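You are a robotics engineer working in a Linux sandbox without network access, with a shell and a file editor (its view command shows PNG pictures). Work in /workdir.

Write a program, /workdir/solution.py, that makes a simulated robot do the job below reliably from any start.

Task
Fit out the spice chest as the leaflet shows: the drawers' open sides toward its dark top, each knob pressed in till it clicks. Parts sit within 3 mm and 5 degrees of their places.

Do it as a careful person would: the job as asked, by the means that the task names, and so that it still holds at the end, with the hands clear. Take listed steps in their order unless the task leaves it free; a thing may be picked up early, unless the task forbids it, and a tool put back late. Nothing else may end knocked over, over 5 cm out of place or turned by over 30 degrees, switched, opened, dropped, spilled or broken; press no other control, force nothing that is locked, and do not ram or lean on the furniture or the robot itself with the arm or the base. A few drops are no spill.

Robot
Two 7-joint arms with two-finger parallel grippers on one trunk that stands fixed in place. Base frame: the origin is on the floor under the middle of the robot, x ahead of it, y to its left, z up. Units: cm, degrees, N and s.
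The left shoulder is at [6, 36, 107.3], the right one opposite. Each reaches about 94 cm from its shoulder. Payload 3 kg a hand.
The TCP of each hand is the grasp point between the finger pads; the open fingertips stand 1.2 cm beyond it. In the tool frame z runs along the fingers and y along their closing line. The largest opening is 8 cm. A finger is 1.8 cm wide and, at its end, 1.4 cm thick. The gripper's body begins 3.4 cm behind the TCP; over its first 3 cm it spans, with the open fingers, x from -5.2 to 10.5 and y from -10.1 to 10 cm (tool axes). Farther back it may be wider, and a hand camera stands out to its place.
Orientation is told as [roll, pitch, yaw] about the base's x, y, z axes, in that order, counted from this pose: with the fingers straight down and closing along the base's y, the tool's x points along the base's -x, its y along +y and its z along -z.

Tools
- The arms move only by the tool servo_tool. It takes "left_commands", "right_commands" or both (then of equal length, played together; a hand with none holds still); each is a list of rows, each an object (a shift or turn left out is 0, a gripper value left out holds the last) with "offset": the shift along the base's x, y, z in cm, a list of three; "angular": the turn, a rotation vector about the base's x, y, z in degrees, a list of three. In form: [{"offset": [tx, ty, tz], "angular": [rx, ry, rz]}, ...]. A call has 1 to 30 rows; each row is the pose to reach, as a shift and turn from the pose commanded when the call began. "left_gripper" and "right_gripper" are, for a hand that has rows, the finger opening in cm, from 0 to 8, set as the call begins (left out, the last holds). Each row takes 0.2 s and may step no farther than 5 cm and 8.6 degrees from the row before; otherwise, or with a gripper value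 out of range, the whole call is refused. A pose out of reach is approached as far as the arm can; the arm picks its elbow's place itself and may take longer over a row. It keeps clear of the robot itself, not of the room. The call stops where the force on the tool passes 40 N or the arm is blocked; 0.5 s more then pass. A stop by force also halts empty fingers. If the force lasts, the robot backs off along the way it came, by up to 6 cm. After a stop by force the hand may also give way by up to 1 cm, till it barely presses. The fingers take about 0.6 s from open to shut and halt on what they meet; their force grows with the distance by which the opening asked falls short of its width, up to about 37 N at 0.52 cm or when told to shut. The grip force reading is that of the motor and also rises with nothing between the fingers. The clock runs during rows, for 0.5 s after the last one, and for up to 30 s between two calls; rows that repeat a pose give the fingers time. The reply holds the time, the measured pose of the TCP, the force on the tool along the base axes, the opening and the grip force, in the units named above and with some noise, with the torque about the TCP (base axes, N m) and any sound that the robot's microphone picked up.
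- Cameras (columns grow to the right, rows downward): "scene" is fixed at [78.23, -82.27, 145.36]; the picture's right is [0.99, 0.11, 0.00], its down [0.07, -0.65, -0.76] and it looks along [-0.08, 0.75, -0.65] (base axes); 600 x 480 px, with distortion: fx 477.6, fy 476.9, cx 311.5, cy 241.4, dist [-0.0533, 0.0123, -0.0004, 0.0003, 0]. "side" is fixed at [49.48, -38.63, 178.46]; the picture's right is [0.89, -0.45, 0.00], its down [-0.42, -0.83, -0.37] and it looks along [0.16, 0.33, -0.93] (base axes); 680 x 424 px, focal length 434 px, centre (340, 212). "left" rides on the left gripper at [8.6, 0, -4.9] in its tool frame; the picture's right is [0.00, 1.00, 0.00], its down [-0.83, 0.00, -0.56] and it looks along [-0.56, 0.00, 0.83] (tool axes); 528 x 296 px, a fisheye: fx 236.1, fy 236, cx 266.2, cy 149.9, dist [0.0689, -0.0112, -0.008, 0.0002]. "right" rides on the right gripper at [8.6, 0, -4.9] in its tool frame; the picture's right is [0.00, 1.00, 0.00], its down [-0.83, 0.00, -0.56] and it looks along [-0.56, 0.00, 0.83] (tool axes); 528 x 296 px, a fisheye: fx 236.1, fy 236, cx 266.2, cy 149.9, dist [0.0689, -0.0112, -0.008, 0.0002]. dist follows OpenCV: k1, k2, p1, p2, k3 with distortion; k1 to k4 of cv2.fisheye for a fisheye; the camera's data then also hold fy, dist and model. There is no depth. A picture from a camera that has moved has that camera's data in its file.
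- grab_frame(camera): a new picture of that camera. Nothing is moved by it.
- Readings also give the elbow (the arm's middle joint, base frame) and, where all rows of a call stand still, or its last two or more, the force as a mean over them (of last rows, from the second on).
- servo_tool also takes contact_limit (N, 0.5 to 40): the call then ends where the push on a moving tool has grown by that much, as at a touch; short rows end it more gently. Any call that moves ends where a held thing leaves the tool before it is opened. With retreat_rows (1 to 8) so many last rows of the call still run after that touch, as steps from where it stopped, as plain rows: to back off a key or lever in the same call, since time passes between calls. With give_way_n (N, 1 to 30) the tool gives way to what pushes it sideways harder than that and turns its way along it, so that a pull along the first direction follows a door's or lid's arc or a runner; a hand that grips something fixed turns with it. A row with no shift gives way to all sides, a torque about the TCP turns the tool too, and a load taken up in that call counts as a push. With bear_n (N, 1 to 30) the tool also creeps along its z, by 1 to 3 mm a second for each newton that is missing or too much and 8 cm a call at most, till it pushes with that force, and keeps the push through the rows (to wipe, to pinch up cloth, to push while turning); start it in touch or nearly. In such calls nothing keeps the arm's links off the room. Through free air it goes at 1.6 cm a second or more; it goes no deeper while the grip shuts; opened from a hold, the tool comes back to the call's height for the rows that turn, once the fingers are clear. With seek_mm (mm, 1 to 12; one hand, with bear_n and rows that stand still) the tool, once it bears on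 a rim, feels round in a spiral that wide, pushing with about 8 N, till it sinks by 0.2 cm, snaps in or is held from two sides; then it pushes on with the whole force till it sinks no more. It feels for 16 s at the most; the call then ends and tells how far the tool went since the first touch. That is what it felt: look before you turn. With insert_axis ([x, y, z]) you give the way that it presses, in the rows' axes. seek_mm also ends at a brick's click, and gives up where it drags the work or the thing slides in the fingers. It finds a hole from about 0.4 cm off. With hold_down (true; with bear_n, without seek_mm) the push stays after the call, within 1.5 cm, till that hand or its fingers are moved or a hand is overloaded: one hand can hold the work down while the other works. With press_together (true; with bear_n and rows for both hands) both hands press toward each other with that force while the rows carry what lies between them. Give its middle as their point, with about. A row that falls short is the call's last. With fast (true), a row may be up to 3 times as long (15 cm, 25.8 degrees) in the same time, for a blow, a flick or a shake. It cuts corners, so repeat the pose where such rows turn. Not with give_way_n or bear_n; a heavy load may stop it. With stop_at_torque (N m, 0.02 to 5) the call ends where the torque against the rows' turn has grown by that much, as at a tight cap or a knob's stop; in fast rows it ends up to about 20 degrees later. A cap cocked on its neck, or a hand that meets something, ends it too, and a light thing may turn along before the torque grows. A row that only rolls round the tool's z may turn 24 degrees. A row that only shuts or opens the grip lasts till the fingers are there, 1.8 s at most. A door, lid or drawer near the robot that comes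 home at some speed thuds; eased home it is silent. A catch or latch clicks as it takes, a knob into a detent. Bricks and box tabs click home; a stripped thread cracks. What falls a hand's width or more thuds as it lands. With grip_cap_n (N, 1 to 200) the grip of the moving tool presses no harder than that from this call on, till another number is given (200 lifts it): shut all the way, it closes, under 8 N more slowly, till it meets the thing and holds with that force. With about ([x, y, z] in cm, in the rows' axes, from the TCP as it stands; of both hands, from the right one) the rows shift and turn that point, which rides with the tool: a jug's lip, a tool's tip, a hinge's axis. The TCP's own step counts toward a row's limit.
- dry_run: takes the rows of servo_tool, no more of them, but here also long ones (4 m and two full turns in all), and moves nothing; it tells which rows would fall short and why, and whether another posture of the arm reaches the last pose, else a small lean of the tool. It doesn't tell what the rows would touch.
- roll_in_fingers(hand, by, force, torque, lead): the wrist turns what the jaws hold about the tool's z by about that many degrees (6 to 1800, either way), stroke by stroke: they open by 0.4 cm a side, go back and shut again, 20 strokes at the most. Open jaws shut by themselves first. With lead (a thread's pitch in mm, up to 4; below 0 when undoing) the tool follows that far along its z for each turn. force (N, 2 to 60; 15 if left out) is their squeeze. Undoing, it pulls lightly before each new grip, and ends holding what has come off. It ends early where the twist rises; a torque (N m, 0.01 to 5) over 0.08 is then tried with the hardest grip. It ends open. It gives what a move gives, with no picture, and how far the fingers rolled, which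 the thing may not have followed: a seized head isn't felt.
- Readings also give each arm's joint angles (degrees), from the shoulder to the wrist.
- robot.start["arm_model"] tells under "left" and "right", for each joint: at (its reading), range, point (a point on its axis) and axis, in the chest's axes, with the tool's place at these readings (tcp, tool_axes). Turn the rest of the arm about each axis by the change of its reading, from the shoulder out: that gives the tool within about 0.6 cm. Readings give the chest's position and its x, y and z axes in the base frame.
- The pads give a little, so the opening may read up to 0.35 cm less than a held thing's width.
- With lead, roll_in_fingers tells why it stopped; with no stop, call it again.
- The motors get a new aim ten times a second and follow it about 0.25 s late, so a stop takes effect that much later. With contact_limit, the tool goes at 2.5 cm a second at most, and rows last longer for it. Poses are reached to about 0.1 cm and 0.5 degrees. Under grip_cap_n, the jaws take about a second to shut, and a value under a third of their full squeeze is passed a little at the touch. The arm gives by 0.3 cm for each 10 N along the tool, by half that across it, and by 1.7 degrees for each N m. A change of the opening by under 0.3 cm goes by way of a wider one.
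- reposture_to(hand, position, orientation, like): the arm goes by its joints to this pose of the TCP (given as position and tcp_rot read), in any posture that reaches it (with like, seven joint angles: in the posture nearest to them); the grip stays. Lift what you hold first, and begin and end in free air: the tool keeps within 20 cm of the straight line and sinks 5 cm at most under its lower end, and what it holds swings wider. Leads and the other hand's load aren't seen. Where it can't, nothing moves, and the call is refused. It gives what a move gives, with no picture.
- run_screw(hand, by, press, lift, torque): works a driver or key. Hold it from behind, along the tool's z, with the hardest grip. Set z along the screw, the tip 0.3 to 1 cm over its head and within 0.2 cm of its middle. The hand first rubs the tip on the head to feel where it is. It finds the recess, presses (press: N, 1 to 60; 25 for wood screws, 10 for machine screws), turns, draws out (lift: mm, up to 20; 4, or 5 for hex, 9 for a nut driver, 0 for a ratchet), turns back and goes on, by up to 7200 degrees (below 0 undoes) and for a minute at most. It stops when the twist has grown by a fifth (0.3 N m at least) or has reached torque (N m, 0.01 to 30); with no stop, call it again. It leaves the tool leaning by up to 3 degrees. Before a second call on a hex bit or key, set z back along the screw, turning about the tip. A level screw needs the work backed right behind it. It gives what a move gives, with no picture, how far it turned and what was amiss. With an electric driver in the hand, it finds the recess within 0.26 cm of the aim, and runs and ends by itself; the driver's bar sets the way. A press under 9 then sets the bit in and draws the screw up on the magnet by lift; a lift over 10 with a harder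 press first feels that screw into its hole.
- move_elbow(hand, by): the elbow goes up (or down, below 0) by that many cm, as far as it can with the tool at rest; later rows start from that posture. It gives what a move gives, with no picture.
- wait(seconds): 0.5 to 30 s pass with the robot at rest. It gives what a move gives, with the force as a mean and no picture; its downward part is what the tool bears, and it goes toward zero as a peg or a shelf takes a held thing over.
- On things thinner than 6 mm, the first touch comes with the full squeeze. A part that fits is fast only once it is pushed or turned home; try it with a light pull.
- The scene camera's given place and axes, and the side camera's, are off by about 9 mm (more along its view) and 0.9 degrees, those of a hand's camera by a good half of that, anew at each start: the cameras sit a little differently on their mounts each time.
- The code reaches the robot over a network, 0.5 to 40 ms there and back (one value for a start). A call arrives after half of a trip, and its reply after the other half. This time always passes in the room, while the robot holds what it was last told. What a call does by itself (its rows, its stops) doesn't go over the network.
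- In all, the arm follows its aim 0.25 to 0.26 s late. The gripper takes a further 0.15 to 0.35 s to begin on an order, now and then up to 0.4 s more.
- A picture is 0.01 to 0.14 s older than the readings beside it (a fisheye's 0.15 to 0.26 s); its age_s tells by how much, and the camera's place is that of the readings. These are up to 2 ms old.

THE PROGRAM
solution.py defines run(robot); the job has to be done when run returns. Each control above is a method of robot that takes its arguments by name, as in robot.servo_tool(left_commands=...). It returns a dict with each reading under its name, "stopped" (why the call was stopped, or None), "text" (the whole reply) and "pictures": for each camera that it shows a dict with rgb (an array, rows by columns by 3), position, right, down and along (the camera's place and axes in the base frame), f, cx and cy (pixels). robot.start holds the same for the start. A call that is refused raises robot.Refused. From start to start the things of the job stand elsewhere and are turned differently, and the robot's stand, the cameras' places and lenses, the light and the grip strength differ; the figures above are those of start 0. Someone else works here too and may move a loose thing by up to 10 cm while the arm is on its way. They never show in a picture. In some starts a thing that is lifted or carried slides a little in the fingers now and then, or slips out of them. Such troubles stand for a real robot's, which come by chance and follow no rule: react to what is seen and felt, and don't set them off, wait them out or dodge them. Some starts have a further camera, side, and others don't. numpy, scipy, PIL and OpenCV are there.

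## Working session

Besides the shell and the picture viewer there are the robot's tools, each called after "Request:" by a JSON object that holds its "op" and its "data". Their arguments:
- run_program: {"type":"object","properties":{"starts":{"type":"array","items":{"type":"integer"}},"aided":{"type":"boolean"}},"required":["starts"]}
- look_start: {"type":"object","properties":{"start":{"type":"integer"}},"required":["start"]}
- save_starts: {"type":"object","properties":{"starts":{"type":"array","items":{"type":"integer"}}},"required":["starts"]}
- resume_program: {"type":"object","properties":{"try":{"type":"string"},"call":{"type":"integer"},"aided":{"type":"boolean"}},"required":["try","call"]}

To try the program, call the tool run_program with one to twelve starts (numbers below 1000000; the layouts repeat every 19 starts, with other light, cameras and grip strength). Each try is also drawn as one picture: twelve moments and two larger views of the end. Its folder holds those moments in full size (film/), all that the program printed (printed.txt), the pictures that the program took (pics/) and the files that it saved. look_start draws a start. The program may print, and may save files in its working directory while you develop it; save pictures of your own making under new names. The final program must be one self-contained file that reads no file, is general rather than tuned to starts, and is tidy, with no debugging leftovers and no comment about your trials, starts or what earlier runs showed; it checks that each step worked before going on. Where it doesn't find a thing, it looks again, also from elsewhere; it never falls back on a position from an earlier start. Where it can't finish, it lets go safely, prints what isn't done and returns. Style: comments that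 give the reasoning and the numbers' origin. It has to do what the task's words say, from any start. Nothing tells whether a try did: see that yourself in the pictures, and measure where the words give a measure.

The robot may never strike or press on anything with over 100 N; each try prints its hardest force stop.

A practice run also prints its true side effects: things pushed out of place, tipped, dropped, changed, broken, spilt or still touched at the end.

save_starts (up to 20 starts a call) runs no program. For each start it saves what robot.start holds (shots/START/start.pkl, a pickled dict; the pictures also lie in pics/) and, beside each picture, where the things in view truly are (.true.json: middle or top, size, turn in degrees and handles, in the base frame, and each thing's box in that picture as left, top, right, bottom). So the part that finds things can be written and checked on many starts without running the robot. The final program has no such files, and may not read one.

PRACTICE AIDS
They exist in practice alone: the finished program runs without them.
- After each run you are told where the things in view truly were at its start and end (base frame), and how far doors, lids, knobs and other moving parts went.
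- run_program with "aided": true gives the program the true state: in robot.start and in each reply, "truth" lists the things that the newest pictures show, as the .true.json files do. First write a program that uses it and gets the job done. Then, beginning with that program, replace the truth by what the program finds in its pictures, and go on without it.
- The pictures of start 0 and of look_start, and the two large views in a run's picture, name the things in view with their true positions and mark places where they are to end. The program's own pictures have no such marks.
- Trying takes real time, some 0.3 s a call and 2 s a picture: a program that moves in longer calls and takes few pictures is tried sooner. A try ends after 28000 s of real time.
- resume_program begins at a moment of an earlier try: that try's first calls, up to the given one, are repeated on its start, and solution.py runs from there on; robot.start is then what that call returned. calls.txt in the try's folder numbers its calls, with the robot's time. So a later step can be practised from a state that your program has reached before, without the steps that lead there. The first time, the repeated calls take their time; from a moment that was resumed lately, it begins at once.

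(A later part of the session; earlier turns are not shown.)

```bash
cd /workdir; cat src/27_room.py src/30_vision.py
```

```text
# ---------------------------------------------------------------------------------------------
# Room and reach.  A solid is a box in the base frame: its three axes, its middle and its half sides.
# ---------------------------------------------------------------------------------------------
def solids(boxes, frames):
    """Boxes (..., B, 2, 3) given in frames (..., 4, 4), as solids (..., B, 5, 3)."""
    axes = np.swapaxes(frames[..., :3, :3], -1, -2)
    middles = boxes.mean(axis=-2) @ axes + frames[..., None, :3, 3]
    result = np.empty(middles.shape[:-1] + (5, 3), np.float32)
    result[..., :3, :], result[..., 3, :] = axes[..., None, :, :], middles
    result[..., 4, :] = (boxes[..., 1, :] - boxes[..., 0, :]) / 2
    return result


NOTHING = np.empty((0, 5, 3), np.float32)


def solids_of(things):
    return np.concatenate([solids(thing.shape.boxes, thing.pose) for thing in things] + [NOTHING])


def grown(shapes, margin):
    result = shapes.copy()
    result[..., 4, :] += margin
    return result


def gaps(groups, others, enough=3.0):
    """For each group of solids (N, B, 5, 3), the least gap to any of the others (M, 5, 3), by
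    separating axes; negative where they overlap.  Gaps over `enough` are not worked out."""
    result = np.full(len(groups), enough)
    spans = [(np.abs(shapes[..., :3, :]) * shapes[..., 4, :, None]).sum(axis=-2) for shapes in (groups, others)]
    near = np.ones(groups.shape[:2] + (len(others),), bool)
    for k in range(3):
        near &= np.abs(groups[:, :, None, 3, k] - others[:, 3, k]) < spans[0][:, :, None, k] + spans[1][:, k] + enough
    group, member, other = np.nonzero(near)
    first, second = groups[group, member], others[other]
    turn = first[:, :3] @ second[:, :3].transpose(0, 2, 1)
    size, a, b = np.abs(turn), first[:, 4], second[:, 4]
    way = np.einsum('nij,nj->ni', first[:, :3], second[:, 3] - first[:, 3])
    gap = np.maximum((np.abs(way) - a - np.einsum('nij,nj->ni', size, b)).max(axis=1),
                     (np.abs(np.einsum('ni,nij->nj', way, turn)) - b - np.einsum('ni,nij->nj', a, size)).max(axis=1))
    for i, j in itertools.product(range(3), repeat=2):
        (i1, i2), (j1, j2) = ((i + 1) % 3, (i + 2) % 3), ((j + 1) % 3, (j + 2) % 3)
        apart = (np.abs(way[:, i2] * turn[:, i1, j] - way[:, i1] * turn[:, i2, j]) - a[:, i1] * size[:, i2, j]
                 - a[:, i2] * size[:, i1, j] - b[:, j1] * size[:, i, j2] - b[:, j2] * size[:, i, j1])
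        sine = np.hypot(turn[:, i1, j], turn[:, i2, j])
        gap = np.maximum(gap, np.where(sine > 0.05, apart / (sine + 1e-9), -np.inf))
    np.minimum.at(result, group, gap)
    return result


def block(*limits):
    return solids(box(*limits)[None], np.eye(4))


BENCH_TOP = block(45, 130, -130, 80, TABLE - 20, TABLE)
LEAFLET = block(100, 130, -130, 80, TABLE, 102)  # it leans away at the back of the bench
SHOULDER = {'left': np.array([6, 36, 107.3]), 'right': np.array([6, -36, 107.3])}
# The wrist lies 20.7 behind the TCP and 8.8 off the tool's axis, toward the shoulder, and the arm
# stretches until it is 71.9 from the shoulder.
WRIST_BACK, WRIST_OFF, STRETCH = 20.7, 8.8, 71.7
ROLL_MIDDLE, ROLL_RANGE = {'left': -45, 'right': 45}, 152  # the last joint's, counted from the wrist's side


def posture(side, tools):
    """For tool poses: the wrist's place, the last joint's turn from its middle, and the tool's lean."""
    axis = tools[..., :3, 2]
    back = tools[..., :3, 3] - WRIST_BACK * axis
    inward = SHOULDER[side] - back - [0, 0, 10]  # the forearm bends down onto the tool, not up
    inward = unit(inward - (inward * axis).sum(axis=-1, keepdims=True) * axis)
    roll = np.degrees(np.arctan2((inward * tools[..., :3, 1]).sum(axis=-1), (inward * tools[..., :3, 0]).sum(axis=-1)))
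    return back + WRIST_OFF * inward, wrapped(roll - ROLL_MIDDLE[side]), np.degrees(np.arccos(np.clip(-axis[..., 2], -1, 1)))


def stretch(side, tools):
    return np.linalg.norm(posture(side, tools)[0] - SHOULDER[side], axis=-1)


def upright_stretch(side, points):
    """The stretch with the fingers straight down at these points."""
    way = np.asarray(points) - SHOULDER[side]
    return np.hypot(np.hypot(way[..., 0], way[..., 1]) - WRIST_OFF, way[..., 2] + WRIST_BACK)


def strain(side, tools, most_lean=55):
    """What tool poses cost: leaning, and nearness to the arm's limits.  Infinite beyond them."""
    wrist, roll, lean = posture(side, tools)
    length = np.linalg.norm(wrist - SHOULDER[side], axis=-1)
    cost = (lean / 25) ** 2 + ramp(length, STRETCH - 2.2, STRETCH) + ramp(np.abs(roll), ROLL_RANGE - 40, ROLL_RANGE)
    return np.where((length > STRETCH) | (length < 35) | (np.abs(roll) > ROLL_RANGE) | (lean > most_lean), np.inf, cost)


def arm_solids(side, tools, opening):
    """Hand, wrist and forearm at tool poses (N, 4, 4), with the margins that they have to keep."""
    hand = grown(solids(hand_boxes(opening), tools), np.where(FINGERS, 0.05, 0.4)[:, None])
    frames = np.tile(np.eye(4), (len(tools), 1, 1))
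    frames[:, :3, 3] = wrist = posture(side, tools)[0]
    # The elbow stands out above the line to the shoulder, the more the less the arm is stretched.
    rise = np.sqrt(np.maximum(37 ** 2 - ((wrist - SHOULDER[side]) ** 2).sum(axis=1) / 4, 0))
    frames[:, :3, 0] = unit((SHOULDER[side] - wrist) / 2 + np.outer(rise, [0, 0, 1]))
    frames[:, :3, 1] = unit(np.cross([0, 0, 1], frames[:, :3, 0]))
    frames[:, :3, 2] = np.cross(frames[:, :3, 0], frames[:, :3, 1])
    return np.concatenate([hand, solids(box(-6, 38, -8, 8, -6.5, 6.5)[None], frames)], axis=1)


# ---------------------------------------------------------------------------------------------
# Measuring: a shape's edges are laid over the hand cameras' pictures and drawn onto the edges
# found there.
# ---------------------------------------------------------------------------------------------
MOUNT_ERROR = np.array([0.5, 0.5, 0.5, 0.6, 0.6, 0.6])  # as stated for the hand cameras
SHAKE = np.array([0.02, 0.02, 0.02, 0.03, 0.03, 0.03])  # of one picture against its readings
PIXEL_NOISE = 1.0  # neighbouring points of an edge err together, so each counts for little


class Camera:
    """What is learnt about a hand camera: how far it sits from its stated place, and the colour
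    that the bench has in its pictures."""

    def __init__(self):
        self.mount, self.bench = np.zeros(6), np.zeros(3, np.float32)


class View:
    """One picture of a hand camera.  `own` and `other` are both hands' tool poses and openings."""

    def __init__(self, picture, camera, own, other):
        self.image = cv2.GaussianBlur(np.ascontiguousarray(picture['rgb']), (0, 0), 0.5)
        self.stated = np.eye(4)
        axes = np.array([picture['right'], picture['down'], picture['along']]).T
        self.stated[:3, :3] = Rotation.from_matrix(axes).as_matrix()
        self.stated[:3, 3] = picture['position']
        self.focal = np.array([picture['f'], picture['fy']])
        self.centre = np.array([picture['cx'], picture['cy']])
        self.lens = np.r_[np.array(picture['dist'])[::-1], 1.0]
        self.camera, self.shake, self.slack = camera, np.zeros(6), SHAKE
        margin = [[-0.3, 0, -0.3], [0.3, 0, 0.3]]
        self.tool, self.fingers = own[0], hand_boxes(own[1])[FINGERS] + margin
        self.other_tool, self.other_hand = other[0], hand_boxes(other[1]) + margin
        self.update()

    def update(self):
        error = self.camera.mount + self.shake
        self.pose = self.stated @ pose(error[:3], error[3:])
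        self.eye = self.pose[:3, 3]

    def pixels_of_local(self, points):
        off_axis = np.hypot(points[..., 0], points[..., 1]) + 1e-9
        angle = np.minimum(np.arctan2(off_axis, points[..., 2]), 1.5)
        scale = angle * np.polyval(self.lens, angle ** 2) / off_axis
        return points[..., :2] * scale[..., None] * self.focal + self.centre

    def pixels(self, points):
        return self.pixels_of_local(to_local(self.pose, points))

    def covers(self, points, pixels):
        """Which points lie in the picture's round field and are not hidden by a hand."""
        height, width = self.image.shape[:2]
        inside = ((pixels > 4) & (pixels < [width - 5, height - 5])).all(axis=1)
        inside &= np.linalg.norm(pixels - self.centre, axis=1) < 0.49 * width
        low = np.flatnonzero(inside & (pixels[:, 1] > 0.6 * height))
        inside[low] = ~behind(self.fingers, to_local(self.tool, self.eye), to_local(self.tool, points[low]))
        toward = self.other_tool[:3, 3] - self.eye
        if toward @ toward < 45 ** 2:
            near = np.flatnonzero(inside & (unit(points - self.eye) @ unit(toward) > 0.75))
            inside[near] = ~behind(self.other_hand, to_local(self.other_tool, self.eye),
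                                   to_local(self.other_tool, points[near]))
        return inside

    def hidden(self, points, things):
        """Which points one of the things hides."""
        result = np.zeros(len(points), bool)
        rays = unit(points - self.eye)
        for thing in things:
            toward = thing.middle - self.eye
            near = np.flatnonzero(toward @ toward - (rays @ toward) ** 2 < thing.radius ** 2)
            if len(near):
                result[near] |= behind(thing.shape.boxes, to_local(thing.pose, self.eye),
                                       to_local(thing.pose, points[near]))
        return result

    def colours(self, pixels):
        return cv2.remap(self.image, pixels.astype(np.float32), None, cv2.INTER_LINEAR).astype(np.float32)

    def tints(self, pixels):
        """Log colours against the bench's, which takes out exposure and colour cast."""
        return np.log(self.colours(pixels) + 4) - self.camera.bench


class Trace:
    """The edge points of one thing that one view should show."""

    def __init__(self, view, thing, scene):
        self.view, self.thing = view, thing
        points, tangents = thing.shape.edges(to_local(thing.pose, view.eye))
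        world = to_world(thing.pose, points)
        pixels = view.pixels(world)
        shows = view.covers(world, pixels)
        shows[shows] = ~view.hidden(world[shows], [other for other in scene if other is not thing])
        points, pixels = points[shows], pixels[shows]
        along = (view.pixels(to_world(thing.pose, points + 0.01 * tangents[shows])) - pixels) / 0.01
        normals = unit(along)[:, ::-1] * [1, -1]
        # Two parallel edges under 2.5 pixels apart blur into one, which lies at neither.
        clear = np.ones(len(points), bool)
        if len(points):
            first, second = cKDTree(pixels).query_pairs(5, output_type='ndarray').T
            gap = np.abs(((pixels[first] - pixels[second]) * normals[first]).sum(axis=1))
            merged = (np.abs((normals[first] * normals[second]).sum(axis=1)) > 0.95) & (gap > 0.9) & (gap < 2.5)
            clear[first[merged]] = clear[second[merged]] = False
        self.points, self.normals = points[clear], normals[clear]
        self.target = self.weight = None

    def linearise(self, frame):
        """The points' pixels, and how they move across their edges with the camera, and with the
        thing as it moves along and about the axes of `frame`."""
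        view, world = self.view, to_world(self.thing.pose, self.points)
        local = to_local(view.pose, world)
        pixels = view.pixels_of_local(local)
        slope = np.stack([((view.pixels_of_local(local + step) - pixels) * self.normals).sum(axis=1) / 1e-3
                          for step in np.eye(3) * 1e-3], axis=1)
        own = slope @ view.pose[:3, :3].T @ frame[:3, :3]
        by_thing = np.hstack([own, np.radians(np.cross(to_local(frame, world), own))])
        by_camera = -np.hstack([slope, np.radians(np.cross(local, slope))])
        return pixels, by_thing, by_camera

    def contrast(self, pixels, reach):
        """Relative contrast across each edge, every half pixel from -reach to reach."""
        steps = np.arange(-reach - 0.5, reach + 0.6, 0.5)
        line = pixels[:, None] + steps[:, None] * self.normals[:, None]
        along = self.normals[:, None, ::-1] * [1, -1]
        colours = sum(self.view.colours(line + k * along) for k in (-1, 0, 1)) / 3
        change = colours[:, 2:] - colours[:, :-2]
        # A change of hue counts double: shadows and grain change only the brightness.
        shade = unit(colours[:, 1:-1] + 5)
        bright = (change * shade).sum(axis=2)
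        hue = np.maximum((change ** 2).sum(axis=2) - bright ** 2, 0)
        return steps[1:-1], np.sqrt(bright ** 2 + 4 * hue) / (colours[:, 1:-1].mean(axis=2) + 25)

    def snap(self, spread):
        """Pick, for each point, the best edge of the picture within about `spread` pixels."""
        pixels = self.view.pixels(to_world(self.thing.pose, self.points))
        steps, contrast = self.contrast(pixels, np.ceil(2 * spread + 1))
        middle = contrast[:, 1:-1]
        peak = (middle >= contrast[:, :-2]) & (middle > contrast[:, 2:])
        merit = peak * np.minimum(middle, 0.35) * np.exp(-0.5 * (steps[1:-1] / spread) ** 2)
        rows, best = np.arange(len(pixels)), merit.argmax(axis=1)
        before, at, after = (contrast[rows, best + k] for k in range(3))
        found = merit.max(axis=1) > 0
        self.offset = found * (steps[best + 1] + 0.25 * (before - after) / np.minimum(before - 2 * at + after, -1e-6))
        self.weight = found * np.clip((at - 0.05) / 0.15, 0, 1)  # grain and noise stay under 0.05
        self.target = (pixels * self.normals).sum(axis=1) + self.offset


def traces_of(things, views, scene):
    traces = [Trace(view, thing, scene) for thing in things for view in views]
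    return [trace for trace in traces if len(trace.points) >= 6]


class Freedom:
    """How far a fit may move a thing: standard errors along and about the axes of a frame."""

    def __init__(self, thing, frame, spread):
        self.thing, self.spread = thing, np.maximum(spread, 1e-3)
        self.anchor, self.local = frame.copy(), inverse(thing.pose) @ frame

    @property
    def frame(self):
        return self.thing.pose @ self.local

    def moved(self):
        change = inverse(self.anchor) @ self.frame
        return np.r_[change[:3, 3], turn_between(np.eye(4), change)]

    def move(self, step):
        self.thing.pose = self.frame @ pose(step[:3], step[3:]) @ inverse(self.local)


def sliding(thing, shift=3.0, turn=20.0):
    return Freedom(thing, pose(thing.middle), [shift, shift, 0, 0, 0, turn])


def tumbling(thing, shift=1.0, turn=10.0):
    return Freedom(thing, pose(thing.middle), [shift] * 3 + [turn] * 3)


def adjust(traces, freedoms, tolerance, calibrate):
    """Robust least squares on the snapped traces.  With `calibrate`, the cameras' mounts are
    fitted as well."""
    views = list({trace.view for trace in traces})
    cameras = list({view.camera for view in views}) if calibrate else []
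    freedom_of = {freedom.thing: freedom for freedom in freedoms}
    columns = {item: 6 * k + np.arange(6) for k, item in enumerate(list(freedom_of) + views + cameras)}
    sigma = np.concatenate([freedom.spread for freedom in freedoms] + [view.slack for view in views]
                           + [MOUNT_ERROR] * len(cameras))
    for _ in range(3):
        state = np.concatenate([freedom.moved() for freedom in freedoms] + [view.shake for view in views]
                               + [camera.mount for camera in cameras])
        normal, pull = np.diag(sigma ** -2.0), -state / sigma ** 2
        for trace in traces:
            pixels, by_thing, by_camera = trace.linearise(freedom_of[trace.thing].frame)
            miss = trace.target - (pixels * trace.normals).sum(axis=1)
            weight = trace.weight / (1 + (miss / tolerance) ** 2) / PIXEL_NOISE ** 2
            index, slopes = [columns[trace.thing], columns[trace.view]], [by_thing, by_camera]
            if calibrate:
                index, slopes = index + [columns[trace.view.camera]], slopes + [by_camera]
            index, slopes = np.concatenate(index), np.hstack(slopes)
            normal[np.ix_(index, index)] += slopes.T @ (slopes * weight[:, None])
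            pull[index] += slopes.T @ (miss * weight)
        step = np.linalg.solve(normal, pull)
        for freedom in freedoms:
            freedom.move(step[columns[freedom.thing]])
        for camera in cameras:
            camera.mount += step[columns[camera]]
        for view in views:
            view.shake += step[columns[view]]
            view.update()


def fit(freedoms, views, scene, spreads=(3, 2, 1.2, 1.0), calibrate=False):
    """Draw things onto the edges found within ever fewer pixels."""
    for spread in spreads:
        traces = traces_of([freedom.thing for freedom in freedoms], views, scene)
        for trace in traces:
            trace.snap(spread)
        if traces:
            adjust(traces, freedoms, 0.4 * spread, calibrate)


def support(thing, views, scene):
    """The share of the thing's expected edge points that the views show, and their number."""
    traces = traces_of([thing], views, scene)
    for trace in traces:
        trace.snap(1.2)
    count = sum(len(trace.points) for trace in traces)
    found = sum((trace.weight * (np.abs(trace.offset) < 0.9)).sum() for trace in traces)
    return found / max(count, 1), count


def align(freedom, views, scene, spans, steps=6):
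    """Try shifts and turns of up to `spans`, and keep the one that puts most edge points on
    contrast.  Unlike fit(), this is not caught by a neighbouring edge."""
    axes = np.flatnonzero(spans)
    spans = np.array(spans)[axes]
    trials = np.array(list(itertools.product(np.linspace(-1, 1, 2 * steps + 1), repeat=len(axes))), np.float32)
    nearness = 1 - 0.06 * np.linalg.norm(trials, axis=1)  # of two equal matches, take the nearer
    trials, score = trials * spans.astype(np.float32), np.full(len(trials), 1e-3)
    for trace in traces_of([freedom.thing], views, scene):
        keep = slice(None, None, 1 + len(trace.points) // 150)
        trace.points, trace.normals = trace.points[keep], trace.normals[keep]
        pixels, by_thing, _ = trace.linearise(freedom.frame)
        slopes = by_thing[:, axes].astype(np.float32)
        offsets, contrast = trace.contrast(pixels, int(min(40, (np.abs(slopes) @ spans).max() + 2)))
        grid = np.median(np.abs(slopes * spans / steps).max(axis=1))  # pixels from one trial to the next
        contrast = ndimage.gaussian_filter1d(np.clip(contrast - 0.04, 0, 0.3), max(1.0, 0.8 * grid), axis=1)
        index = np.clip(np.rint(2 * (slopes @ trials.T - offsets[0])).astype(np.int32), 0, len(offsets) - 1)
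        score += np.take_along_axis(contrast, index, axis=1).sum(axis=0)
    step = np.zeros(6)
    step[axes] = trials[(score * nearness).argmax()]
    freedom.move(step)
```

```bash
cd /workdir; cat src/40_find.py src/50_arm.py
```

```text
# ---------------------------------------------------------------------------------------------
# Finding things
# ---------------------------------------------------------------------------------------------
BENCH = np.array([[52.0, -58.0], [100.0, 58.0]])  # the part of the bench within the arms' reach
CELL = 0.2  # of the level slices; about two pixels of a camera 25 cm away


def woodiness(tint):
    """The bench is blue; red over blue is at least 0.5 higher on every wood of the kit."""
    return ramp(tint[..., 0] - tint[..., 2], 0.12, 0.35)


def redness(tint):
    """Red over green is about 0.48 on the drawer fronts and 0.26 on the pale wood."""
    return woodiness(tint) * ramp(tint[..., 0] - tint[..., 1], 0.3, 0.42)


def darkness(tint):
    """The knobs and the case's top are the only wood that is darker than the bench."""
    return woodiness(tint) * ramp(-tint.mean(axis=-1), -0.15, 0.15)


def learn_bench(views):
    """Most of the bench is bare, so its colour is that of the bluer half of what is seen on it."""
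    grid = np.array([[x, y, TABLE] for x in range(56, 94) for y in range(-54, 54)], float)
    for camera in {view.camera for view in views}:
        colours = []
        for view in views:
            if view.camera is camera:
                pixels = view.pixels(grid)
                colours.append(np.log(view.colours(pixels[None])[0] + 4)[view.covers(grid, pixels)])
        colours = np.vstack(colours)
        warmth = colours[:, 0] - colours[:, 2]
        camera.bench = np.median(colours[warmth < np.median(warmth)], axis=0)


class Slice:
    """The views laid over each other in a level plane.  Only what lies in that plane agrees."""

    def __init__(self, views, region, height):
        self.low, self.height = region[0], height
        axes = [np.arange(low, high, CELL) for low, high in region.T]
        self.grid = np.dstack(np.meshgrid(*axes, [height], indexing='ij')).astype(np.float32)
        shape = self.grid.shape[:2]
        total, self.wood, self.dark = np.full(shape, 0.05), np.zeros(shape), np.zeros(shape)
        self.edges = np.zeros(shape, np.complex64)  # strength, and twice the direction of the normal
        for view in views:
            start, end = (np.clip((view.eye[:2] + side * 36 - self.low) // CELL, 0, shape).astype(int) for side in (-1, 1))
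            if (end - start).min() < 3:
                continue
            window = np.s_[start[0]:end[0], start[1]:end[1]]
            points = self.grid[window]
            pixels = view.pixels(points)
            weight = view.covers(points.reshape(-1, 3), pixels.reshape(-1, 2)).reshape(points.shape[:2])
            weight = weight / (1 + (np.linalg.norm(points - view.eye, axis=2) / 32) ** 6)
            tint = view.tints(pixels)
            shade = tint.mean(axis=2, keepdims=True)
            channels = np.dstack([shade, 1.5 * (tint - shade)])
            slope = cv2.Sobel(channels, -1, 0, 1, scale=0.25) + 1j * cv2.Sobel(channels, -1, 1, 0, scale=0.25)
            doubled = (slope ** 2).sum(axis=2)
            size = np.abs(doubled) + 1e-9
            self.edges[window] += weight * ramp(np.sqrt(size), 0.05, 0.25) * doubled / size
            self.wood[window] += weight * woodiness(tint)
            self.dark[window] += weight * darkness(tint)
            total[window] += weight
        self.edges, self.wood, self.dark = self.edges / total, self.wood / total, self.dark / total
        self.seen = total

    def inside(self, things, margin):
        """The cells over or within those of the things that reach up to this plane."""
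        mask = np.zeros(self.wood.shape, np.uint8)
        for thing in things:
            if thing.corners[:, 2].max() > self.height - 0.5:
                cells = np.rint((thing.corners[:, :2] - self.low) / CELL).astype(np.int32)
                cv2.fillConvexPoly(mask, cv2.convexHull(cells[:, ::-1].copy()), 1)
        size = 2 * int(margin / CELL) + 1
        return cv2.dilate(mask, np.ones((size, size), np.uint8)) > 0

    def rectangles(self, half, known, count, stride=1, edge_weight=1.0):
        """The best places for a wooden rectangle with these half sides, as level poses."""
        taken = self.inside(known, 0.3)
        pad = int((np.hypot(*half) + 1.5) / CELL)
        edges, wood = np.pad(self.edges * ~taken, pad), np.pad(self.wood, pad)
        free = (self.wood > 0.75) & ~taken & (self.seen > 0.3)
        cells = np.argwhere(free[::stride, ::stride]) * stride
        if not len(cells):
            return []
        index = (cells + pad) @ [wood.shape[1], 1]
        along = np.linspace(-0.85, 0.85, 8)
        normals = np.repeat([[1, 0], [-1, 0], [0, 1], [0, -1]], len(along), axis=0)
        outline = (normals + np.abs(normals[:, ::-1]) * np.tile(along, 4)[:, None]) * half
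        share = np.sqrt(np.abs(normals[:, ::-1]) @ half)  # long sides count for more, but not for all
        share /= share.sum()
        step = min(7.5, np.degrees(1.5 * stride * CELL / max(half)))
        best, best_yaw = np.full(len(cells), -1.0), np.zeros(len(cells))
        for yaw in np.arange(0, 180, step):
            turn = level_pose(0, 0, 0, yaw)[:2, :2]

            def sample(field, points):
                return field.ravel()[index[:, None] + np.rint(points @ turn.T / CELL).astype(int) @ [wood.shape[1], 1]]

            directions = (normals @ turn.T @ [1, 1j]) ** 2
            score = edge_weight * (sample(edges, outline) @ (share * directions.conj())).real
            score += (sample(wood, outline - normals * np.minimum(half, 0.5)) - 0.6 * sample(wood, outline + 0.6 * normals)) @ share
            better = score > best
            best[better], best_yaw[better] = score[better], yaw
        found = []
        while len(found) < count and best.max() > 0:
            top = best.argmax()
            found.append(level_pose(*self.grid[tuple(cells[top])], best_yaw[top]))
            best[np.linalg.norm(cells - cells[top], axis=1) * CELL < max(2.0, min(half))] = -1
        return found


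def bench_edges(views):
    """The x of the bench's front edge and the y of its left end: where bare blue ends."""
    plane = Slice(views, np.array([[44.0, -30.0], [90.0, 78.0]]), TABLE)
    bare = (plane.wood < 0.3) & (plane.seen > 0.1)
    return plane.grid[bare.mean(axis=1) > 0.15, 0, 0].min(), plane.grid[0, bare.mean(axis=0) > 0.15, 1].max()


def views_of(place, views, within=42):
    return [view for view in views if np.linalg.norm(view.eye - place) < within]


def around(place, distance):
    return np.clip([place[:2] - distance, place[:2] + distance], BENCH[0] - 2, BENCH[1] + 2)


def paint(thing, views, scene):
    """The share of the thing's faces that have the right colour in the views."""
    good = count = 0
    for view in views:
        points, darker = thing.shape.faces(to_local(thing.pose, view.eye))
        points = to_world(thing.pose, points)
        pixels = view.pixels(points)
        shows = view.covers(points, pixels)
        shows[shows] = ~view.hidden(points[shows], [other for other in scene if other is not thing])
        if shows.any():
            tint = view.tints(pixels[None, shows])[0]
            if thing.kind == 'knob':
                match = darkness(tint)
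            elif 'drawer' in thing.kind:  # inside a drawer the pale wood looks reddish too
                match = np.where(darker[shows], redness(tint), woodiness(tint) - 0.5 * redness(tint))
            else:
                match = woodiness(tint)
            good, count = good + match.sum(), count + shows.sum()
    return good / max(count, 1)


def rating(thing, views, scene):
    """How well the views bear out a thing, from 0 to 1.  Few points prove little."""
    share, count = support(thing, views, scene)
    return share * count / (count + 8) * paint(thing, views, scene)


# Ratings under which a thing is not believed.  The pale boards' edges show poorly against each other.
BELIEVED = {'case': 0.45, 'lower shelf': 0.4, 'upper shelf': 0.4, 'divider': 0.38, 'small drawer': 0.5,
            'wide drawer': 0.5, 'knob': 0.5, 'rest': 0.45, 'rack': 0.55}


def set_mounts(views, cameras, mounts):
    for camera, mount in zip(cameras, mounts):
        camera.mount[:] = mount
    for view in views:
        view.shake[:] = 0
        view.update()


def calibrate(case, views):
    """First correction of the cameras' mounts, which may be off by more than a wall's thickness:
    the case is lined up in each picture by itself, then the mounts are set so that these agree."""
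    guess, traces = case.pose, []
    for view in views:
        align(sliding(case), [view], [], (1.8, 1.8, 0, 0, 0, 4), steps=8)
        fit([sliding(case)], [view], [], (2,))
        for trace in traces_of([case], [view], []):
            trace.snap(1.5)
            traces.append(trace)
        case.pose = guess
    for tolerance in (8, 4, 2):
        adjust(traces, [sliding(case)], tolerance, True)
    fit([sliding(case)], views, [], calibrate=True)


def case_guesses(views, region):
    """Places where the case may be, each with its four ways round."""
    for rim in Slice(views, region, TABLE + RIM).rectangles(np.array([9.0, 9.0]), [], 3, stride=2, edge_weight=0.3):
        yield [rim @ level_pose(0, 0, -RIM, 90 * quarter) for quarter in range(4)]


def calibrate_on_case(views):
    """The case is found first, as it is large enough to show before the cameras are corrected.
    Of its four ways round, the right one has by far the most support.  Returns its pose."""
    cameras = list({view.camera for view in views})
    for frames in case_guesses(views, BENCH):
        near, trials = views_of(frames[0][:3, 3], views), []
        for frame in frames:
            case = Thing('case', frame)
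            set_mounts(views, cameras, np.zeros((len(cameras), 6)))
            calibrate(case, near)
            trials.append((support(case, near, [])[0], case, [camera.mount.copy() for camera in cameras]))
        share, case, mounts = max(trials, key=lambda trial: trial[0])
        set_mounts(views, cameras, mounts)
        if share > 0.6:
            return case.pose
    return None


def level_guesses(kind, views, region, ground, known, count, upright):
    """Poses in which a boxy thing might rest on level ground: lists of the ways round that fill
    the same space."""
    thing = Thing(kind, np.eye(4))
    for turn in ((0, 0, 0),) if upright else ((0, 0, 0), (90, 0, 0), (0, 90, 0)):
        half = np.abs(pose(turn=turn)[:3, :3] @ thing.half)
        plane = Slice(views, region, ground + 2 * half[2])
        for top in plane.rectangles(half[:2], [] if kind == 'rest' else known, count + 4):
            frame = top @ pose((0, 0, -half[2]), turn) @ pose(-thing.centre)
            yield [frame] + ([frame @ thing.half_turn(0)] if 'drawer' in kind and not upright else [])


def knob_guesses(views, region, ground, known, count):
    """Poses in which a knob might stand, or lie on its head and its collar, on level ground."""
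    for height in (HEAD, HEAD_RADIUS):
        plane = Slice(views, region, ground + height)
        blob = cv2.GaussianBlur(plane.dark, (0, 0), 0.4 / CELL) - 0.7 * cv2.GaussianBlur(plane.dark, (0, 0), 1.6 / CELL)
        blob *= ~plane.inside(known, 0.5) & (plane.seen > 0.3)
        peaks = np.argwhere((blob == ndimage.maximum_filter(blob, 9)) & (blob > 0.1))
        for cell in sorted(map(tuple, peaks), key=lambda cell: -blob[cell])[:count + 6]:
            tips = [(0, 0)] if height == HEAD else [(76, yaw) for yaw in range(0, 360, 30)]
            yield [level_pose(*plane.grid[cell], yaw) @ pose(turn=(0, tip, 0)) @ pose((0, 0, -HEAD)) for tip, yaw in tips]


def best_of(kind, guesses, views, known, count):
    """Fit each guess, and keep the best rated that are believable and do not overlap."""
    rated = []
    for frames in guesses:
        things = [Thing(kind, frame) for frame in frames]
        near = views_of(things[0].middle, views)
        thing = max(things, key=lambda thing: paint(thing, near, known)) if len(things) > 1 else things[0]
        fit([sliding(thing, 0.7)], near, known, (2, 1.2, 1.0))
        rated.append((rating(thing, near, known), thing))
    found = []
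    for merit, thing in sorted(rated, key=lambda pair: -pair[0]):
        if merit > BELIEVED[kind] and len(found) < count and not overlaps(thing, found + known):
            found.append(thing)
    return found


def overlaps(thing, others):
    """Whether a thing would be in the same place as another.  Boards do stand in the rest."""
    others = [other for other in others if 'rest' not in (thing.kind, other.kind) or other.kind == 'case']
    return bool(others) and gaps(solids_of([thing])[None], solids_of(others)).min() < -0.45


def face_sign(thing, side, view, scene):
    """Log odds, from one view, that this face of a drawer is open, or that of a shelf grooved.
    Strips across the face are compared in the middle and at the ends."""
    square = side * unit(to_local(thing.pose, view.eye) - thing.centre)[1]
    drawer, length = 'drawer' in thing.kind, thing.half[0]
    across = [0.27 - length, 1 - length, 0, length - 1, length - 0.27] if drawer else [-0.9, -0.2, 0, 0.2, 0.9]
    heights = np.arange(3, 5.3, 0.4) if drawer else np.arange(0.5, DEPTH)
    points = to_world(thing.pose, [[x, side * thing.half[1], z] for z in heights for x in across])
    pixels = view.pixels(points)
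    shows = view.covers(points, pixels) & ~view.hidden(points, [other for other in scene if other is not thing])
    tint = view.tints(pixels.reshape(-1, 5, 2))[shows.reshape(-1, 5).all(axis=1)]
    if square < 0.3 or len(tint) < 3:
        return 0.0
    shade = tint.mean(axis=2)
    if drawer:
        # Inside is darker and warmer than the walls' ends: by 0.55 and more where it is seen
        # squarely, against under 0.3 on the closed face.
        look = tint[..., 0] - tint[..., 2] - 0.5 * shade
        return np.clip((np.median(look[:, 1:4]) - np.median(look[:, [0, 4]]) - 0.3) / 0.07, -3 * ramp(square, 0.35, 0.65), 3)
    # A groove differs in brightness from its flanks by 0.2 and more, plain wood by under 0.03.
    flanks = shade[:, [0, 4]]
    stripe = np.abs(shade[:, 1:4] - flanks.mean(axis=1, keepdims=True)).max(axis=1) - np.ptp(flanks, axis=1) / 2
    return np.clip((np.median(stripe) - 0.07) / 0.025, -3, 3)


def read_faces(thing, views, scene):
    thing.signs += [sum(face_sign(thing, side, view, scene) for view in views_of(thing.middle, views))
                    for side in (-1, 1)]


# ---------------------------------------------------------------------------------------------
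# Arms
# ---------------------------------------------------------------------------------------------
DOWNWARD = pose(turn=(0, 180, 0))  # the tool at roll, pitch and yaw 0
ROW_SHIFT, ROW_TURN = 4.6, 8.0  # a little under what servo_tool allows for one row
GIVE = 0.03  # of the arm along the tool, in cm for each N
UP = np.array([0, 0, 1.0])


class Mishap(Exception):
    """A step did not go as planned.  The things round `place` have to be looked at again."""

    def __init__(self, message, place=None):
        super().__init__(message)
        self.place = place


def tool_pose(position, yaw, lean=(0, 0)):
    """Fingers down, turned by `yaw`, then leant by a rotation vector about the base's x and y."""
    return pose(position, (*lean, 0)) @ pose(turn=(0, 0, yaw)) @ DOWNWARD


def tool_angles(side, tool):
    """The lean and yaw of tool_pose(), with the yaw unwound to the turn that this arm would make."""
    up = -tool[:3, 2]
    lean = unit(np.array([-up[1], up[0]])) * np.degrees(np.arccos(np.clip(up[2], -1, 1)))
    yaw = yaw_of(pose(turn=(*-lean, 0)) @ tool @ DOWNWARD)
    outward = tool[:3, 3] - SHOULDER[side]
    middle = np.degrees(np.arctan2(outward[1], outward[0])) + ROLL_MIDDLE[side] + posture(side, tool)[1]
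    return np.r_[lean, middle + wrapped(yaw - middle)]


def backed_off(tool, distance):
    """The tool drawn off a thing between its fingers, as steeply upward as they allow."""
    return shifted(tool, distance * unit(UP - tool[2, 1] * tool[:3, 1]))


class Hand:
    """One arm: its last readings, the pose that it was last told, and what it holds."""

    def __init__(self, robot, side):
        self.robot, self.side, self.camera, self.other = robot, side, Camera(), None
        self.held, self.hold, self.width = None, None, 0.0  # a thing, its pose in the tool frame, its width there
        self.failures = []  # tool poses at which something went wrong
        self.read(robot.start)
        self.aim = self.tool.copy()

    def read(self, reply):
        self.reply = reply
        self.tool = np.eye(4)
        self.tool[:3, :3] = Rotation.from_euler('xyz', reply[self.side + '_tcp_rot'], degrees=True).as_matrix()
        self.tool[:3, 3] = reply[self.side + '_position']
        self.tool = self.tool @ DOWNWARD
        self.force = np.array(reply[self.side + '_force'], float)
        self.opening = reply[self.side + '_opening']
        if self.held:
            if self.opening < self.width - 0.35 or 'left the tool' in reply['text']:
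                thing, self.held, self.aim = self.held, None, self.tool.copy()
                thing.pose, thing.lost = self.tool @ self.hold, True
                thing.pose[2, 3] += TABLE - thing.corners[:, 2].min()
                raise Mishap(f'the {thing.kind} slipped out of the fingers', thing.middle)
            self.held.pose = self.tool @ self.hold

    def play(self, poses, opening=None, **options):
        """Send poses as rows.  Returns why the arm stopped early, or None."""
        for start in range(0, len(poses), 30):
            part = poses[start:start + 30]
            options[self.side + '_commands'] = [
                {'offset': (row[:3, 3] - self.aim[:3, 3]).tolist(), 'angular': turn_between(self.aim, row).tolist()}
                for row in part]
            if opening is not None:
                options[self.side + '_gripper'] = float(opening)
            self.read(self.robot.servo_tool(**options))
            # After a stop, a push or a pose out of reach, the robot counts from where it is.
            astray = self.reply['stopped'] or 'bear_n' in options or 'out of reach' in self.reply['text']
            self.aim = (self.tool if astray else part[-1]).copy()
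            if self.reply['stopped']:
                return self.reply['stopped']
            if astray and start + 30 < len(poses):
                return self.move(poses[-1], **{key: value for key, value in options.items() if 'commands' not in key})
        return None

    def route(self, stops, pace, here):
        """Rows from a pose through the stops, easing in and out of each leg."""
        rows = []
        for stop in stops:
            first, last = (np.r_[frame[:3, 3], tool_angles(self.side, frame)] for frame in (here, stop))
            change = last - first
            turn = np.linalg.norm(change[3:5]) + abs(change[5])
            count = int(np.ceil(max(np.linalg.norm(change[:3]) / ROW_SHIFT, turn / ROW_TURN, 1e-3) / pace))
            shares = [1] if count == 1 else (np.arange(count + 1) + 0.5).clip(0, count) / count
            for share in shares:
                state = first + share * change
                rows.append(tool_pose(state[:3], state[5], state[3:5]))
            here = stop
        return rows

    def move(self, *stops, pace=1.0, **options):
        return self.play(self.route(stops, pace, self.aim), **options)

    def settle(self, target, within=0.05):
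        """The joints stick a little; aim off by what is still missing until the tool is there."""
        self.move(target, pace=0.4)
        for _ in range(2):
            shift, turn = target[:3, 3] - self.tool[:3, 3], turn_between(self.tool, target)
            if np.linalg.norm(shift[:2]) < within and np.linalg.norm(turn) < 6 * within or np.linalg.norm(shift) > 0.5:
                break
            aim = shifted(self.aim, shift)
            aim[:3, :3] = pose(turn=turn)[:3, :3] @ aim[:3, :3]
            self.move(aim)

    def creep(self, depth, force):
        """Straight down until a touch.  A stop acts 0.25 s late, so the rows are only 1 mm long."""
        steps = np.linspace(0, depth, min(30, int(np.ceil(depth / 0.1))) + 1)[1:]
        return self.play([shifted(self.aim, -step * UP) for step in steps], contact_limit=force)

    def set_opening(self, opening):
        return self.play([self.aim], opening=opening)

    def look(self):
        """A picture, once the arm has come to rest: it is up to 0.26 s older than its readings."""
        self.read(self.robot.wait(seconds=0.5))
        picture = self.robot.grab_frame(camera=self.side)['pictures'][self.side]
        return View(picture, self.camera, (self.tool, self.opening), (self.other.tool, self.other.opening))

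    def reluctance(self, tools):
        """An added cost for tool poses like those that have failed, so that another way is tried."""
        cost = 0.0
        for failure in self.failures:
            near = np.linalg.norm(tools[..., :3, 3] - failure[:3, 3], axis=-1) < 2
            cost = cost + 1.5 * near * ((tools[..., :3, :3] * failure[:3, :3]).sum(axis=(-1, -2)) > 2.9)
        return cost

    def solids(self, tools=None, opening=None):
        """The arm and what it holds, where it is or at other poses."""
        tools = self.tool[None] if tools is None else np.array(tools)
        parts = [arm_solids(self.side, tools, max(self.opening, opening or 0))]
        if self.held:
            parts.append(solids(self.held.bounds, tools @ self.hold))
        return np.concatenate(parts, axis=1)
```

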